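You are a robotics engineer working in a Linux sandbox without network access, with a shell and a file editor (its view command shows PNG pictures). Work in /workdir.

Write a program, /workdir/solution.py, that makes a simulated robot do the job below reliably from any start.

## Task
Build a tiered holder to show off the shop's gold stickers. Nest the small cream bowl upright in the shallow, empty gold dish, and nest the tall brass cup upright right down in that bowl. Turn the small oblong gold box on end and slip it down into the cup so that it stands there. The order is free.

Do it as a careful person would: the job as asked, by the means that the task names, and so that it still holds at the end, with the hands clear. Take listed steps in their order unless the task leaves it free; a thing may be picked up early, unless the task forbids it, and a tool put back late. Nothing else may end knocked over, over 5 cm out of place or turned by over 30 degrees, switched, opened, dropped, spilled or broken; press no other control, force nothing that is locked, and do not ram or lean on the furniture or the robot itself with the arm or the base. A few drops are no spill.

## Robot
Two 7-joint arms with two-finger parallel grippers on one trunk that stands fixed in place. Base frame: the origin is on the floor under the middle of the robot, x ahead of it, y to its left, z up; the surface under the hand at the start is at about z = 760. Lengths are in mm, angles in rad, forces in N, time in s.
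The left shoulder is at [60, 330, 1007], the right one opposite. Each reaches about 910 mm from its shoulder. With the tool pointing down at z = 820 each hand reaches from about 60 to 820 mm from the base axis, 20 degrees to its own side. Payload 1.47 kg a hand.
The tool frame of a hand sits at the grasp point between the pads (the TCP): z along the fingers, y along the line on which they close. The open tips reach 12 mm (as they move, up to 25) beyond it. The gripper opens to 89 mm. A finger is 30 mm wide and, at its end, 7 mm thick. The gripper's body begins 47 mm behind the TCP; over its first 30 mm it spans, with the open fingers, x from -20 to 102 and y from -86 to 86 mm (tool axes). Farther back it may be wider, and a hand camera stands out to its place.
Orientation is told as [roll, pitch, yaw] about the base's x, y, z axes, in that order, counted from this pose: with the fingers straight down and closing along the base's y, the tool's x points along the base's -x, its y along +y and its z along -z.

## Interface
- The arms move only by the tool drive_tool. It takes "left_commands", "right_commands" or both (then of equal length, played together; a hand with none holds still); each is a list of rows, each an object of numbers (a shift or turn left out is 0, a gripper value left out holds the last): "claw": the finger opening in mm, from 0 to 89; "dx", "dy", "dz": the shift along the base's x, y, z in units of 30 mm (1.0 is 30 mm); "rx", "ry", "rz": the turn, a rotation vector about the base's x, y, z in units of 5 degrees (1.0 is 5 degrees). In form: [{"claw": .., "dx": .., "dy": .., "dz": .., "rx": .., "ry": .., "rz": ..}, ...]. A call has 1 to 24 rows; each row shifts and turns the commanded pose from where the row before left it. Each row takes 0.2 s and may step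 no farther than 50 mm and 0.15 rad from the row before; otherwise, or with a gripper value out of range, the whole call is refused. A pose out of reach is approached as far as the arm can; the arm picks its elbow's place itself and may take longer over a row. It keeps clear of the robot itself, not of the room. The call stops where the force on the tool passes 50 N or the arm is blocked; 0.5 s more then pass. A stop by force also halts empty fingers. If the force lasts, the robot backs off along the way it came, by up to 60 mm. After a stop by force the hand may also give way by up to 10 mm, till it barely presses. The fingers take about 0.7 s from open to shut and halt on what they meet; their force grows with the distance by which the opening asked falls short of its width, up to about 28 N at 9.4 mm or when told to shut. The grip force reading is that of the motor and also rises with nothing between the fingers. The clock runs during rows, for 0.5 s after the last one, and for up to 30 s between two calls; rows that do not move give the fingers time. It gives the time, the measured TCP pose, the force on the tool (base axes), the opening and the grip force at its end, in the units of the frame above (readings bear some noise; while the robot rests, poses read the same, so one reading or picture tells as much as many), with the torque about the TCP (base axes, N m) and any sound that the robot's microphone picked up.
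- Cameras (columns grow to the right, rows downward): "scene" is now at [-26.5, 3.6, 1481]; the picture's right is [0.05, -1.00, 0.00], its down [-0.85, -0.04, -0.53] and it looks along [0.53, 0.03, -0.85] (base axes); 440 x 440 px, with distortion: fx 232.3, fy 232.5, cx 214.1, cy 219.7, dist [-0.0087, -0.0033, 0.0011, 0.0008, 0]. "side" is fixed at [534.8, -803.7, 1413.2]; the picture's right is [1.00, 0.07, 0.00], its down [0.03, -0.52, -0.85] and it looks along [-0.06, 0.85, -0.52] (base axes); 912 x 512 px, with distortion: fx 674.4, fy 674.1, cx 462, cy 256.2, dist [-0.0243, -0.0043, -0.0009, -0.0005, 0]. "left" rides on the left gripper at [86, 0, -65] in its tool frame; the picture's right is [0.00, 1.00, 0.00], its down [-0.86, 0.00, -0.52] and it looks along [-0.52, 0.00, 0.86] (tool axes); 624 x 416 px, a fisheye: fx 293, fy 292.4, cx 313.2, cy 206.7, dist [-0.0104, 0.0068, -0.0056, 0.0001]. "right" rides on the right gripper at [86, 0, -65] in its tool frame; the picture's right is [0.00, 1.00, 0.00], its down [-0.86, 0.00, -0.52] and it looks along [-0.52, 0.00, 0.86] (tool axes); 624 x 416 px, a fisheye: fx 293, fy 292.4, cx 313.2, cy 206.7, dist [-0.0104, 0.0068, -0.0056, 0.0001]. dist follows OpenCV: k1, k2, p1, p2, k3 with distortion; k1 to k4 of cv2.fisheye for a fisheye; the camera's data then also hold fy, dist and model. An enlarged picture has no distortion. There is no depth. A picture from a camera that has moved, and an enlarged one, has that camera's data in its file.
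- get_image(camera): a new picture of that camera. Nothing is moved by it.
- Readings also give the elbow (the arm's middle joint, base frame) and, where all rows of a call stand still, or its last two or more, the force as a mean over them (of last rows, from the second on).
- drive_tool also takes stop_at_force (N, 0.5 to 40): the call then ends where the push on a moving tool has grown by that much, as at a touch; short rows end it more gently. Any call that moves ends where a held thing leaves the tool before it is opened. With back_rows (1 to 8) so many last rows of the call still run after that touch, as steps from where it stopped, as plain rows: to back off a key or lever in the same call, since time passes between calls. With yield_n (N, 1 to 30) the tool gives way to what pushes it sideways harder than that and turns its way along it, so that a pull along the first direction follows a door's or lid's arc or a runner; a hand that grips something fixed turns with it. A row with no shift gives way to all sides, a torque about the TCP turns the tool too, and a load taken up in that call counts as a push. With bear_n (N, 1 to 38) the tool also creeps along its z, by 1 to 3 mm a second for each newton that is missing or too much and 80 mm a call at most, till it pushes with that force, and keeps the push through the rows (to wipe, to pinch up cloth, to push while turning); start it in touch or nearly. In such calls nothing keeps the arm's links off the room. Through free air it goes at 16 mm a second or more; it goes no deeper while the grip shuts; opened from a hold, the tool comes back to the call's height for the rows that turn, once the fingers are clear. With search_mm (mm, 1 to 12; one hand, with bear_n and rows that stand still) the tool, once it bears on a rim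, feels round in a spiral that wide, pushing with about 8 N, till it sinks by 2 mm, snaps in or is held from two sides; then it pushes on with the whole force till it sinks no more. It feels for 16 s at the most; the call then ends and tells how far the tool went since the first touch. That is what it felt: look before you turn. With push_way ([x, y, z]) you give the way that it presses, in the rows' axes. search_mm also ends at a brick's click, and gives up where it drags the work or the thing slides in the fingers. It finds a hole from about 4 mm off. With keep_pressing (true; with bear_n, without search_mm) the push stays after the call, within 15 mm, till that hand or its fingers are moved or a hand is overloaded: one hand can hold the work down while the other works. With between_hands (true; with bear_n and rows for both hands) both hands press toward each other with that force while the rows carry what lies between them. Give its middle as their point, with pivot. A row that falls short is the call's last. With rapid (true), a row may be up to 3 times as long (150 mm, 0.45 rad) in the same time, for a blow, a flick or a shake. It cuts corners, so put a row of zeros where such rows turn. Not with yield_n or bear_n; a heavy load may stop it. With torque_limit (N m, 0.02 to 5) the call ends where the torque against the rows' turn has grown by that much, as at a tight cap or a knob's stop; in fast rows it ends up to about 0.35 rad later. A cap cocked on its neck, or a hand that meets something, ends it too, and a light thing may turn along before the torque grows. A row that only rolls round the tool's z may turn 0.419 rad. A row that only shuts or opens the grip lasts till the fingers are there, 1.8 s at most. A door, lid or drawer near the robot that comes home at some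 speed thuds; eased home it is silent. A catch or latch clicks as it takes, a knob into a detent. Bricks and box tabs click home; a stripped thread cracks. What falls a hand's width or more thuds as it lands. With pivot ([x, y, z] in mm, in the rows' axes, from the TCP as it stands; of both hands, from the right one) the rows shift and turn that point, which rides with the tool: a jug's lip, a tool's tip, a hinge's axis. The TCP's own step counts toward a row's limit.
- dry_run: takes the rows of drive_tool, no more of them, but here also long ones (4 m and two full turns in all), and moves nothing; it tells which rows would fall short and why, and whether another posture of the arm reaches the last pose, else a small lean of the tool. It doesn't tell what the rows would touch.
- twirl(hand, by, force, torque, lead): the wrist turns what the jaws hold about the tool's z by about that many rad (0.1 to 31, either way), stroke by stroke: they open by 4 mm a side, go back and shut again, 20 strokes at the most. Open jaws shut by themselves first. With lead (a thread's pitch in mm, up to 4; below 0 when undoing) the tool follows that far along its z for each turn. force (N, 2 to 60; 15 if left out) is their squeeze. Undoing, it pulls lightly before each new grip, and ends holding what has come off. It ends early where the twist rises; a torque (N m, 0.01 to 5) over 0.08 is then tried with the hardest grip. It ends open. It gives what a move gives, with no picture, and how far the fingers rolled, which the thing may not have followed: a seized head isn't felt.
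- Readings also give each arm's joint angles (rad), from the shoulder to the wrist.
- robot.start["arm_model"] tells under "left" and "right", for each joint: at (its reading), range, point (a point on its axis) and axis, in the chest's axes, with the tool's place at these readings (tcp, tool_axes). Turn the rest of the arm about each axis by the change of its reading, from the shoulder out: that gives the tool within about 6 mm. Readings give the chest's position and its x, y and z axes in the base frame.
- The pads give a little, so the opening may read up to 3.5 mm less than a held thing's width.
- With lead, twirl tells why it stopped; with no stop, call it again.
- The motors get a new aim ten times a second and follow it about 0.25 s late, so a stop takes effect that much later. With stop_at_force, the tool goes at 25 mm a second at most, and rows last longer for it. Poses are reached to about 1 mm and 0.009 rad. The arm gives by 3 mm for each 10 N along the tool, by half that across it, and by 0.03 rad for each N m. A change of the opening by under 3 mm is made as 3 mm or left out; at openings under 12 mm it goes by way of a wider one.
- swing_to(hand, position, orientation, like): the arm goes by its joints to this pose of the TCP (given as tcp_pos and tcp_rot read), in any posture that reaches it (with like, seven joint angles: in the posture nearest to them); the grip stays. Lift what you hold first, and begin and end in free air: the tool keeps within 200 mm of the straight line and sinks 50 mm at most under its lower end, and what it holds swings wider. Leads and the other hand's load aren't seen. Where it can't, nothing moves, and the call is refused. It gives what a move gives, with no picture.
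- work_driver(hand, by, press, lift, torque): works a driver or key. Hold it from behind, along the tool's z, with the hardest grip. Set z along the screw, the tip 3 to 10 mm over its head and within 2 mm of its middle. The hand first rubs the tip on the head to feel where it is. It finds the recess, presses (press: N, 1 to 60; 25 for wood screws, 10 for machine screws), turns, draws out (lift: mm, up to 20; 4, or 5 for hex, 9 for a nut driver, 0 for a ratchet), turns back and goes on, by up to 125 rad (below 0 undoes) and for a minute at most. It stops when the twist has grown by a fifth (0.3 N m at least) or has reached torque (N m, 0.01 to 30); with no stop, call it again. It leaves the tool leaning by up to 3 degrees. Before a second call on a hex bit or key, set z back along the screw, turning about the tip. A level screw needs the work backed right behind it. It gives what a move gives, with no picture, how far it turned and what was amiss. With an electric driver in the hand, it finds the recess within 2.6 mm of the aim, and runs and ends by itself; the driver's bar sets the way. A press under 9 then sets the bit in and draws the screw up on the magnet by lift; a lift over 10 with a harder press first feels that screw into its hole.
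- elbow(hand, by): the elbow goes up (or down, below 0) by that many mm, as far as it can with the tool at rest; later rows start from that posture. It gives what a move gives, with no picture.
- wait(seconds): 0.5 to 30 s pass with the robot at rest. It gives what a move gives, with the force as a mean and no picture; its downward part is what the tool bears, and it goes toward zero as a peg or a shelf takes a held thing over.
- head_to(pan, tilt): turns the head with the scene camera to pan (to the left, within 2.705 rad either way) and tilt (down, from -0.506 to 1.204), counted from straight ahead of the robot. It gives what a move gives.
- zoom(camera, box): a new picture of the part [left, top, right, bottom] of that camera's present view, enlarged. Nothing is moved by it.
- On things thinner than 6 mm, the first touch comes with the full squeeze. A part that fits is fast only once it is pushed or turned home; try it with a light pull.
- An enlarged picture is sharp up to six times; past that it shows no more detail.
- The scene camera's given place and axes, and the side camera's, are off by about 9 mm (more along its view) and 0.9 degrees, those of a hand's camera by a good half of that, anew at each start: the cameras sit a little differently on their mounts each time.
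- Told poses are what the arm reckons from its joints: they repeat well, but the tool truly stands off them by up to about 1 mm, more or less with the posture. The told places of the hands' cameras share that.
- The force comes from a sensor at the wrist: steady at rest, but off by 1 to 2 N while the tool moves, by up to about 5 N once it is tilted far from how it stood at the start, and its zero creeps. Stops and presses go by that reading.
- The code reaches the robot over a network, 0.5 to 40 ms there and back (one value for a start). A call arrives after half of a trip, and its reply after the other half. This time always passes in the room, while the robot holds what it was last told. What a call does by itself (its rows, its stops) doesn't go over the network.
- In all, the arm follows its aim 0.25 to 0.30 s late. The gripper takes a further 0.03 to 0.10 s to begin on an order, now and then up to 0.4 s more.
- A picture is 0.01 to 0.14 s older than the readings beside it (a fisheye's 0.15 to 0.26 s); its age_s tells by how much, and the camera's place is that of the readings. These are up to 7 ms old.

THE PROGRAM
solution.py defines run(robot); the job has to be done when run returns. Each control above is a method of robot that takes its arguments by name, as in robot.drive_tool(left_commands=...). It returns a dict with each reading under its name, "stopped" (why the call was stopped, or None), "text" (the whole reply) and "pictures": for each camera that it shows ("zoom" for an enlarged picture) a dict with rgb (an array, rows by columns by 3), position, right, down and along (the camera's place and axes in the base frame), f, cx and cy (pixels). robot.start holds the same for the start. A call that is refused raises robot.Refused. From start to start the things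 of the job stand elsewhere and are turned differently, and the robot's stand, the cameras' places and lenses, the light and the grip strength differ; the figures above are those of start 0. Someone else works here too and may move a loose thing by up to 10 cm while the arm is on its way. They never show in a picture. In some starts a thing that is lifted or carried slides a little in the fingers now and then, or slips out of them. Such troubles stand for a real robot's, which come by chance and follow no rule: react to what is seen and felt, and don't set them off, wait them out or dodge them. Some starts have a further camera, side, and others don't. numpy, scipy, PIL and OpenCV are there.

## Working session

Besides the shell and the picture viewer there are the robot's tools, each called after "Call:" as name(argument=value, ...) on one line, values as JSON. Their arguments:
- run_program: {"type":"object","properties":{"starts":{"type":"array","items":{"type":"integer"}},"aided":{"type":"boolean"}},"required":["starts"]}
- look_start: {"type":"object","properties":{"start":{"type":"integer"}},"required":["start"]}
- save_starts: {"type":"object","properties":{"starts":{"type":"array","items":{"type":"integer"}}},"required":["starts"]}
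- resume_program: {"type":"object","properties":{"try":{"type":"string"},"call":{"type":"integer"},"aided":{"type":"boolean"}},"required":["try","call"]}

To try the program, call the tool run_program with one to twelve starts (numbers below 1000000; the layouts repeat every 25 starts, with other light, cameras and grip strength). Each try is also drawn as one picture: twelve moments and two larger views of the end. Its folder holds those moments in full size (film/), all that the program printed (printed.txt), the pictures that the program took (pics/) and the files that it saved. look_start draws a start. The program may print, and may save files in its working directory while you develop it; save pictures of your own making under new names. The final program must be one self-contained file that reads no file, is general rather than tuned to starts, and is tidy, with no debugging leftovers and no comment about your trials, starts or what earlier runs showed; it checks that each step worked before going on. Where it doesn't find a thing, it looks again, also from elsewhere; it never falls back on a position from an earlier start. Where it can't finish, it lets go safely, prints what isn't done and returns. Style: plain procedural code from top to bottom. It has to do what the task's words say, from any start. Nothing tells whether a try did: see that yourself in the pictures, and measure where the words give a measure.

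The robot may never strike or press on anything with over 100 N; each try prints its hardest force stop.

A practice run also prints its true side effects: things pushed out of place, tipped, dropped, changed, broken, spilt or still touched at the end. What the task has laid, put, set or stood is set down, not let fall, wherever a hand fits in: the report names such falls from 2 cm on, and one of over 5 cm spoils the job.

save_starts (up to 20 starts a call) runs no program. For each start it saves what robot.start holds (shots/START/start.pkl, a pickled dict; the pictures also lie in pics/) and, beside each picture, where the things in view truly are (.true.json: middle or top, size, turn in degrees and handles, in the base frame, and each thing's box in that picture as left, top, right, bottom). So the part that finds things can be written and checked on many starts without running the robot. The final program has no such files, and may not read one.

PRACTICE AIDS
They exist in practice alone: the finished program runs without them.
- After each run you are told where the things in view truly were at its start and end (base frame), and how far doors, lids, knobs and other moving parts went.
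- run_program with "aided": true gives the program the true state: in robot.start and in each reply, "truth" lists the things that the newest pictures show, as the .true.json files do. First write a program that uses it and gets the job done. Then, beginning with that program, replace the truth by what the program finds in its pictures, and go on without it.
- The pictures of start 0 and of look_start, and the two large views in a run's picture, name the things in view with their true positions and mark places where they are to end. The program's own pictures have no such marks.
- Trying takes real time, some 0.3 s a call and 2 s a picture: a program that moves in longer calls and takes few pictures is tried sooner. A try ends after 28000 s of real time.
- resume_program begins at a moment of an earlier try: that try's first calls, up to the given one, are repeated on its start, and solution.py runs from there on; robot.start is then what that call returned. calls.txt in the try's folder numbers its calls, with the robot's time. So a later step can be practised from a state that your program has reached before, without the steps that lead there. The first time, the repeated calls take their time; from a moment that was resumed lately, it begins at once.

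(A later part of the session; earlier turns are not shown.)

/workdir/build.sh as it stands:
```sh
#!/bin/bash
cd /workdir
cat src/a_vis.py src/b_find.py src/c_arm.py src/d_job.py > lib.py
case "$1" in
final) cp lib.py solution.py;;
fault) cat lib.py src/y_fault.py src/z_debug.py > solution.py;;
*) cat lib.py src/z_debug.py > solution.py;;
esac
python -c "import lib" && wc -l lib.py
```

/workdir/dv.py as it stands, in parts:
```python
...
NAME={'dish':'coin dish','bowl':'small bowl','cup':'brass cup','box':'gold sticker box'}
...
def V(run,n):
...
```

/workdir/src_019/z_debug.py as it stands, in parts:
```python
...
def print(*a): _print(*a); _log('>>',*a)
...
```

View /workdir/runs/023_start313/film.png

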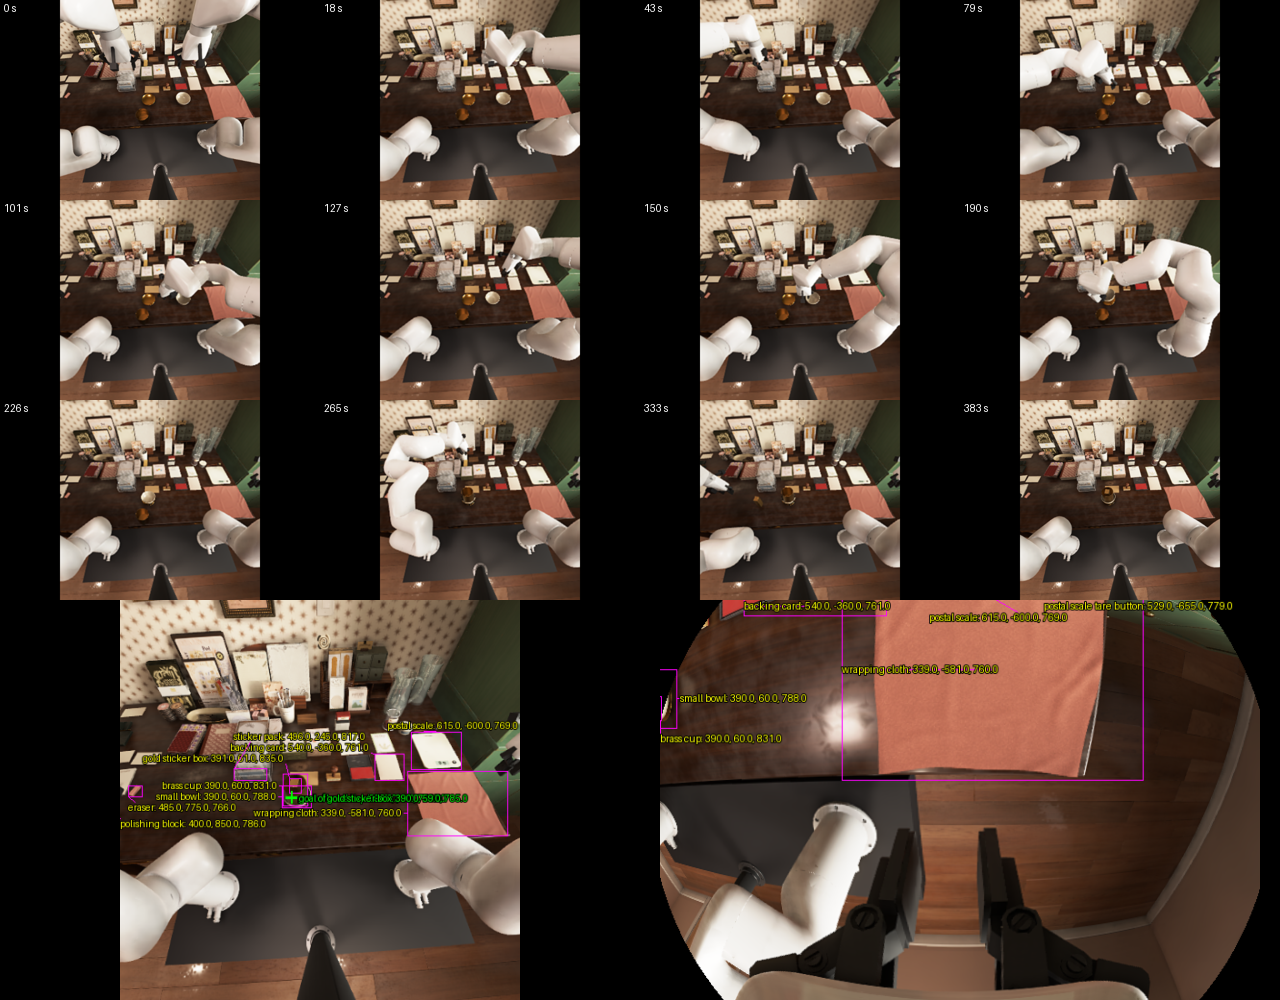

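```bash
cd /workdir && grep -h "picked.* bowl " runs/01[5-8]_*/log.txt runs/02[03]_*/log.txt | sed -E 's/.* w ([0-9.]+) .*/\1/' | sort -n | uniq -c | tr '\n' ';'; echo; awk '$1>103 && $1<187' runs/023_start313/path.txt | cut -c1-170; grep -hE "^ *[0-9.]+ held" runs/023_*/log.txt | python -c "
import sys,re,numpy as np
n=0
for l in sys.stdin:
    m=re.search(r'err \[(.*?)\]',l); e=np.array(m[1].split(),float); n+=1
    if np.linalg.norm(e)>3.5: print(l[:170].rstrip())
print(n)"; awk '$1>255' runs/023_start317/log.txt | cut -c1-200
```

```text
      2 4.8;      3 5.2;      4 5.3;      3 5.5;      8 5.6;      4 5.7;      1 5.8;      3 5.9;      7 6.0;      4 6.1;      2 6.2;      2 6.3;      3 6.4;      7 6.5;
104.4 right [ 373.4 -156.2  873. ] [169.9  -0.1  12.1] w 30.5 q [ 0.5 -0.1  0.1  2.4 -0.2  1.   0.9] F [-0.4, 0.5, -0.9] 
106.5 right [ 373.3 -157.8  855. ] [169.9   0.   12.1] w 30.5 q [ 0.5 -0.1  0.1  2.5 -0.2  0.9  0.9] F [-0.3, 0.4, -0.8] 
108.7 right [ 372.8 -162.2  815.1] [169.9   0.   12. ] w 30.5 q [ 0.5 -0.   0.   2.5 -0.2  0.8  0.9] F [0.2, 0.5, -0.8] {'stop_at_force': 5}
109.8 right [ 372.9 -162.3  815.2] [169.9   0.1  12.1] w 4.8 q [ 0.5 -0.   0.   2.5 -0.2  0.8  0.9] F [-0.1, 0.3, -0.4] 
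111.4 right [ 372.2 -162.5  834.7] [169.9   0.   11.9] w 4.8 q [ 0.5 -0.1  0.1  2.5 -0.2  0.8  0.9] F [0.1, 0.6, -2.3] 
113.1 right [386.1 -28.8 835.8] [169.8   0.1  12.4] w 0.0 q [ 0.6  0.2  0.2  2.1 -0.2  1.   1.1] F [0.1, 0.1, -0.7] 
114.0 right [386.  -28.8 835.6] [169.9   0.1  12.4] w 30.0 q [ 0.6  0.2  0.2  2.1 -0.2  1.   1.1] F [0.0, 0.2, -0.8] 
115.4 right [387.2 -23.8 880.2] [169.9   0.1  12.3] w 30.0 q [ 0.6  0.2  0.2  2.1 -0.2  1.1  1.1] F [-0.5, 0.8, -1.0] 
116.7 right [389.2 -12.9 985.5] [169.9   0.   12.3] w 30.0 q [ 0.6  0.1  0.2  1.9 -0.1  1.4  1. ] F [-0.2, 0.6, -0.9] 
120.2 right [356.  -78.3 957.7] [218.    9.7   0.1] w 30.0 q [ 0.7 -0.4  0.   2.5 -0.   0.9  0. ] F [0.5, 0.5, 0.0] 
123.9 right [ 463.9 -217.3  955.9] [218.   10.1  -0.4] w 30.0 q [ 0.5 -0.3 -0.3  2.4 -0.   0.9 -0.4] F [0.2, 0.1, -0.1] 
126.6 right [ 461.3 -219.3  984.8] [218.   10.2  -0.3] w 30.0 q [ 0.5 -0.3 -0.3  2.3 -0.   0.9 -0.4] F [0.1, -0.1, 0.0] 
130.8 right [ 377.7 -182.2  940.4] [291.9  25.1  -0.1] w 30.0 q [ 0.3 -0.3 -0.1  2.5  0.4  1.1 -2. ] F [0.1, -0.3, 1.1] 
134.3 right [ 538.5 -117.2  940.3] [292.1  24.8  -0. ] w 30.0 q [ 0.3  0.2 -0.1  1.9  0.5  1.2 -1.9] F [0.0, -0.4, 0.8] 
141.0 right [ 538.4 -117.2  940.1] [292.1  24.8  -0. ] w 30.0 q [ 0.3  0.2 -0.1  1.9  0.5  1.2 -1.9] F [-0.1, -0.4, 0.8] 
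142.0 right [ 542.7 -126.7  984.5] [292.1  24.8  -0.1] w 30.0 q [ 0.3  0.2 -0.1  1.8  0.5  1.3 -1.9] F [0.1, 0.0, -0.1] 
144.8 right [385.5 -73.5 873.1] [350.    0.3 -12.2] w 30.0 q [ 0.6  0.1  0.2  2.2 -0.2  1.  -2.1] F [-0.4, 0.6, -0.5] 
147.1 right [385.1 -74.6 854.2] [349.6  -0.2 -12.1] w 30.0 q [ 0.6  0.1  0.2  2.3 -0.2  1.  -2.1] F [-0.3, 0.4, -0.7] 
150.0 right [383.9 -79.2 815.5] [349.6  -0.2 -12.1] w 30.0 q [ 0.5  0.2  0.2  2.3 -0.2  0.9 -2.1] F [-0.4, 0.0, -0.9] {'stop_at_force': 5}
151.1 right [384.  -79.1 815.6] [349.6  -0.3 -12.1] w 5.3 q [ 0.6  0.2  0.2  2.3 -0.2  0.9 -2.1] F [-0.1, 0.3, -0.4] 
152.7 right [384.  -79.2 835.1] [349.6  -0.2 -12. ] w 5.3 q [ 0.5  0.1  0.2  2.3 -0.2  0.9 -2.1] F [-0.2, 0.5, -2.2] 
154.0 right [390.2   0.6 836.2] [349.6  -0.3 -12.1] w 0.0 q [ 0.6  0.3  0.2  2.  -0.2  1.  -2. ] F [-0.1, 0.4, -0.5] 
155.1 right [390.2   0.5 836.2] [349.6  -0.2 -12.2] w 30.0 q [ 0.6  0.3  0.2  2.  -0.2  1.  -2. ] F [0.2, 0.3, -0.8] 
156.5 right [390.9   5.1 880.6] [349.6  -0.2 -12.1] w 30.0 q [ 0.6  0.2  0.2  2.  -0.2  1.1 -2. ] F [-0.1, 0.1, -0.8] 
157.7 right [392.1  16.3 984.9] [349.7  -0.2 -12.1] w 30.0 q [ 0.6  0.2  0.3  1.8 -0.2  1.4 -2. ] F [0.2, 0.3, -1.1] 
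161.6 right [359.7 -50.8 956.2] [221.    9.9   0.1] w 30.0 q [ 0.7 -0.3  0.   2.4  0.   0.8  0. ] F [0.4, 0.3, -0.1] 
164.5 right [ 474.6 -183.7  956.1] [220.6   9.9  -0.1] w 30.0 q [ 0.6 -0.2 -0.2  2.3  0.   0.8 -0.4] F [0.3, 0.2, -0.1] 
170.8 right [ 474.2 -183.3  956.3] [220.6   9.9  -0.2] w 30.0 q [ 0.6 -0.2 -0.2  2.3  0.   0.8 -0.4] F [0.2, 0.3, -0.1] 
171.5 right [ 471.8 -185.4  984.5] [220.6  10.   -0.1] w 30.0 q [ 0.6 -0.2 -0.2  2.3  0.   0.9 -0.4] F [0.3, 0.2, -0.2] 
175.0 right [334.9 -48.6 872. ] [229.9   0.   12. ] w 30.0 q [ 0.8 -0.1  0.1  2.5 -0.3  0.8  0.2] F [-0.1, 0.9, -0.6] 
177.9 right [335.1 -49.8 855.4] [229.9   0.2  12. ] w 30.0 q [ 0.8 -0.1  0.1  2.5 -0.3  0.8  0.2] F [0.1, 0.7, -0.8] 
180.1 right [339.4 -52.  815.2] [229.8   0.2  12. ] w 30.0 q [ 0.8  0.   0.1  2.5 -0.4  0.6  0.3] F [0.0, 0.5, -0.9] {'stop_at_force': 5}
181.2 right [339.2 -51.9 815.2] [229.8   0.1  12. ] w 6.0 q [ 0.8  0.   0.1  2.5 -0.4  0.6  0.3] F [-0.4, 1.1, -0.9] 
182.8 right [338.6 -52.3 835.2] [229.8  -0.1  12.1] w 6.0 q [ 0.8 -0.   0.1  2.5 -0.3  0.7  0.3] F [0.2, 0.5, -2.4] 
183.5 right [340.6 -49.2 834.5] [229.9  -0.1  12.1] w 6.0 q [ 0.8 -0.   0.1  2.5 -0.3  0.7  0.3] F [-0.3, 0.5, -2.1] 
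184.5 right [339.3 -50.2 856.5] [229.9   0.1  11.9] w 6.0 q [ 0.8 -0.1  0.1  2.5 -0.3  0.8  0.2] F [0.2, 0.8, -1.6] 
186.2 right [348.5  96.3 855.6] [229.9   0.   12. ] w 6.0 q [ 0.9  0.3  0.2  2.  -0.3  0.9  0.4] F [0.5, 0.8, -2.2] 
49
 259.1 recognise [33, 34] box [361.2 354.3 811.1] lean 0.4 sup 0.94 shown 1.00 | err [-0.8  1.3  1.1] true tilt 90 z [760.0, 860.0] dt 2.58
 259.1 examined box ['bowl', 'cup'] dish [327.6 121.  777.2] s0.19 bowl [327.1 121.3 812.2] s0.92 cup [325.7 121.9 881.2] s0.74 box [361.2 354.3 811.1] s0.71
 273.7 picked left [360.8 354.  857.6] [147.2  -0.1  -0.3] w 30.7 q [-0.1 -0.4 -0.   2.8 -0.   0.8 -0.6] box [360.8 354.  810. ] lean 0.0 sup 0.97 shown 1.00 | err [-1.2  1.   0. ] true tilt 90 z [760
 276.4   stop: stopped in row 9 (left hand): the held thing left the tool; the commanded pose is now the 
 278.7 >> While working on the box: stopped in row 9 (left hand): the held thing left the tool; the commanded pose is now the measured one
 278.7 RECOVER left [389.3 300.6 987.3] [147.2  -0.2  -0.2] w 0.0 q [ 0.  -0.5  0.1  2.4  0.   1.2 -0.5]
 278.7 let go left [389.3 300.6 987.3] [147.2  -0.2  -0.2] w 0.0 q [ 0.  -0.5  0.1  2.4  0.   1.2 -0.5] foot [389.3 301.1 889.8] F [0.3, 0.4, -0.8]
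 286.6 recognise [36, 37] box [389.5 302.8 811. ] lean 1.0 sup 0.84 shown 1.00 | err [-0.5  0.8  1. ] true tilt 90 z [760.0, 860.0] dt 15.27
 286.6 examined box ['bowl', 'cup'] dish [327.6 121.  777.2] s0.19 bowl [327.1 121.3 812.2] s0.92 cup [325.7 121.9 881.2] s0.74 box [389.5 302.8 811. ] s0.82
 314.9 picked left [389.6 302.8 857.6] [326.9  -0.1   0.2] w 30.7 q [ 0.  -0.3  0.1  2.7  0.   0.7  2.6] box [389.5 302.7 810. ] lean 0.0 sup 0.90 shown 1.00 | err [-0.5  0.7  0. ] true tilt 90 z [760
 322.3 carried left [ 325.7  121.1 1027.4] [286.9   0.2  -0.2] w 30.4 q [ 0.3 -0.5  0.3  2.3  0.1  1.3  2.4] dt 0.27
 323.3 held 39 box [326.  120.5 958.3] lean 0.4 sup 1.00 shown 0.45 | err [-1.  -0.5 -0.7] true tilt 90 z [909.0, 1009.0]
 323.3 base cup [325.5 120.9 881.2] lean 2.3 sup 0.99 shown 0.76 | err [-0.7 -0.   0.2] true tilt 1 z [780.0, 883.0]
 334.6   stop: stopped in row 5 (left hand): the force on the tool changed by as much as was asked; the c
 336.2 let go left [325.5 121.2 905. ] [287.    0.1  -0.2] w 30.4 q [ 0.3 -0.4  0.3  2.6  0.2  0.9  2.4] foot [325.4 120.6 785.1] F [-0.1, -0.1, 0.1]
 348.2 recognise [40, 41] box [323.7 122.3 836.4] lean 1.4 sup 0.94 shown 1.00 | err [-2.3  0.3  1.4] true tilt 90 z [785.0, 886.0] dt 2.09
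 348.2 examined box ['bowl', 'box', 'cup'] dish [326.2 120.3 777.3] s0.64 bowl [327.  121.2 812.3] s0.90 cup [325.7 121.7 881.3] s0.84 box [323.7 122.3 836.4] s0.75
 354.4 >> The bowl stands in the dish.
 354.4 >> The cup stands in the bowl.
 354.4 >> The box stands in the cup.
 354.4 end cpu 100.87
 354.4 FINAL {'dish': ([327.0, 119.0, 769.0], 0), 'bowl': ([328.0, 119.0, 788.0], 0), 'cup': ([328.0, 120.0, 831.0], 1), 'box': ([326.0, 122.0, 835.0], 90)}
```

```bash
cd /workdir && cat > t43.py <<'EOF'
from dv import *
ims=[]
for n in (19,24,27,28):
    v=V('023_start313',n); print(n,v['T'][NAME['bowl']],v['pose'][0],v['w'])
    ims.append(v['picture']['rgb'][:,:,::-1])
cv2.imwrite('v/a.png',np.vstack([np.hstack(ims[:2]),np.hstack(ims[2:])]))
EOF
python t43.py
```

```text
19 {'name': 'small bowl', 'centre': [363.0, -215.0, 784.0], 'size': [112.0, 109.0, 49.0], 'yaw': 171.0, 'tilt': 0, 'foot_top_z': [760.0, 809.0]} [ 373.4 -156.3  873.3] 30.5
24 {'name': 'small bowl', 'centre': [373.0, -133.0, 784.0], 'size': [112.0, 109.0, 49.0], 'yaw': 171.0, 'tilt': 0, 'foot_top_z': [760.0, 809.0]} [385.4 -73.6 872.6] 30.0
27 {'name': 'small bowl', 'centre': [379.0, -86.0, 784.0], 'size': [112.0, 109.0, 49.0], 'yaw': 170.0, 'tilt': 0, 'foot_top_z': [760.0, 809.0]} [334.1 -48.4 872.7] 30.0
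28 {'name': 'small bowl', 'centre': [389.0, 61.0, 823.0], 'size': [112.0, 109.0, 49.0], 'yaw': 170.0, 'tilt': 0, 'foot_top_z': [798.0, 848.0]} [348.6  95.9 855.7] 6.0
```

View /workdir/v/a.png

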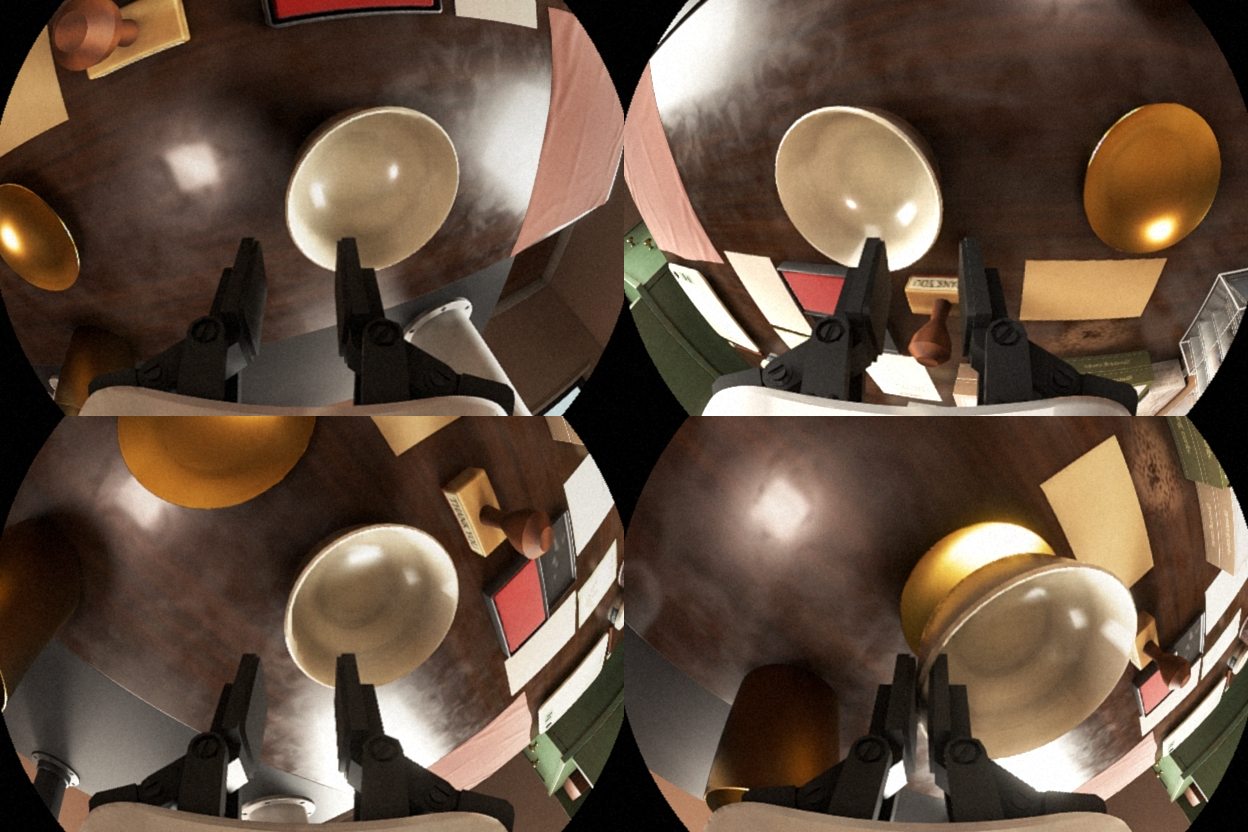

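```bash
cd /workdir && ./build.sh final && cp solution.py final_024.py && awk 'length>120' solution.py | wc -l && python -m pyflakes solution.py 2>&1 | head; grep -nE "open\(|pickle|truth|np\.save|imwrite" solution.py
```

```text
1160 lib.py
0
python3.13: No module named pyflakes
```

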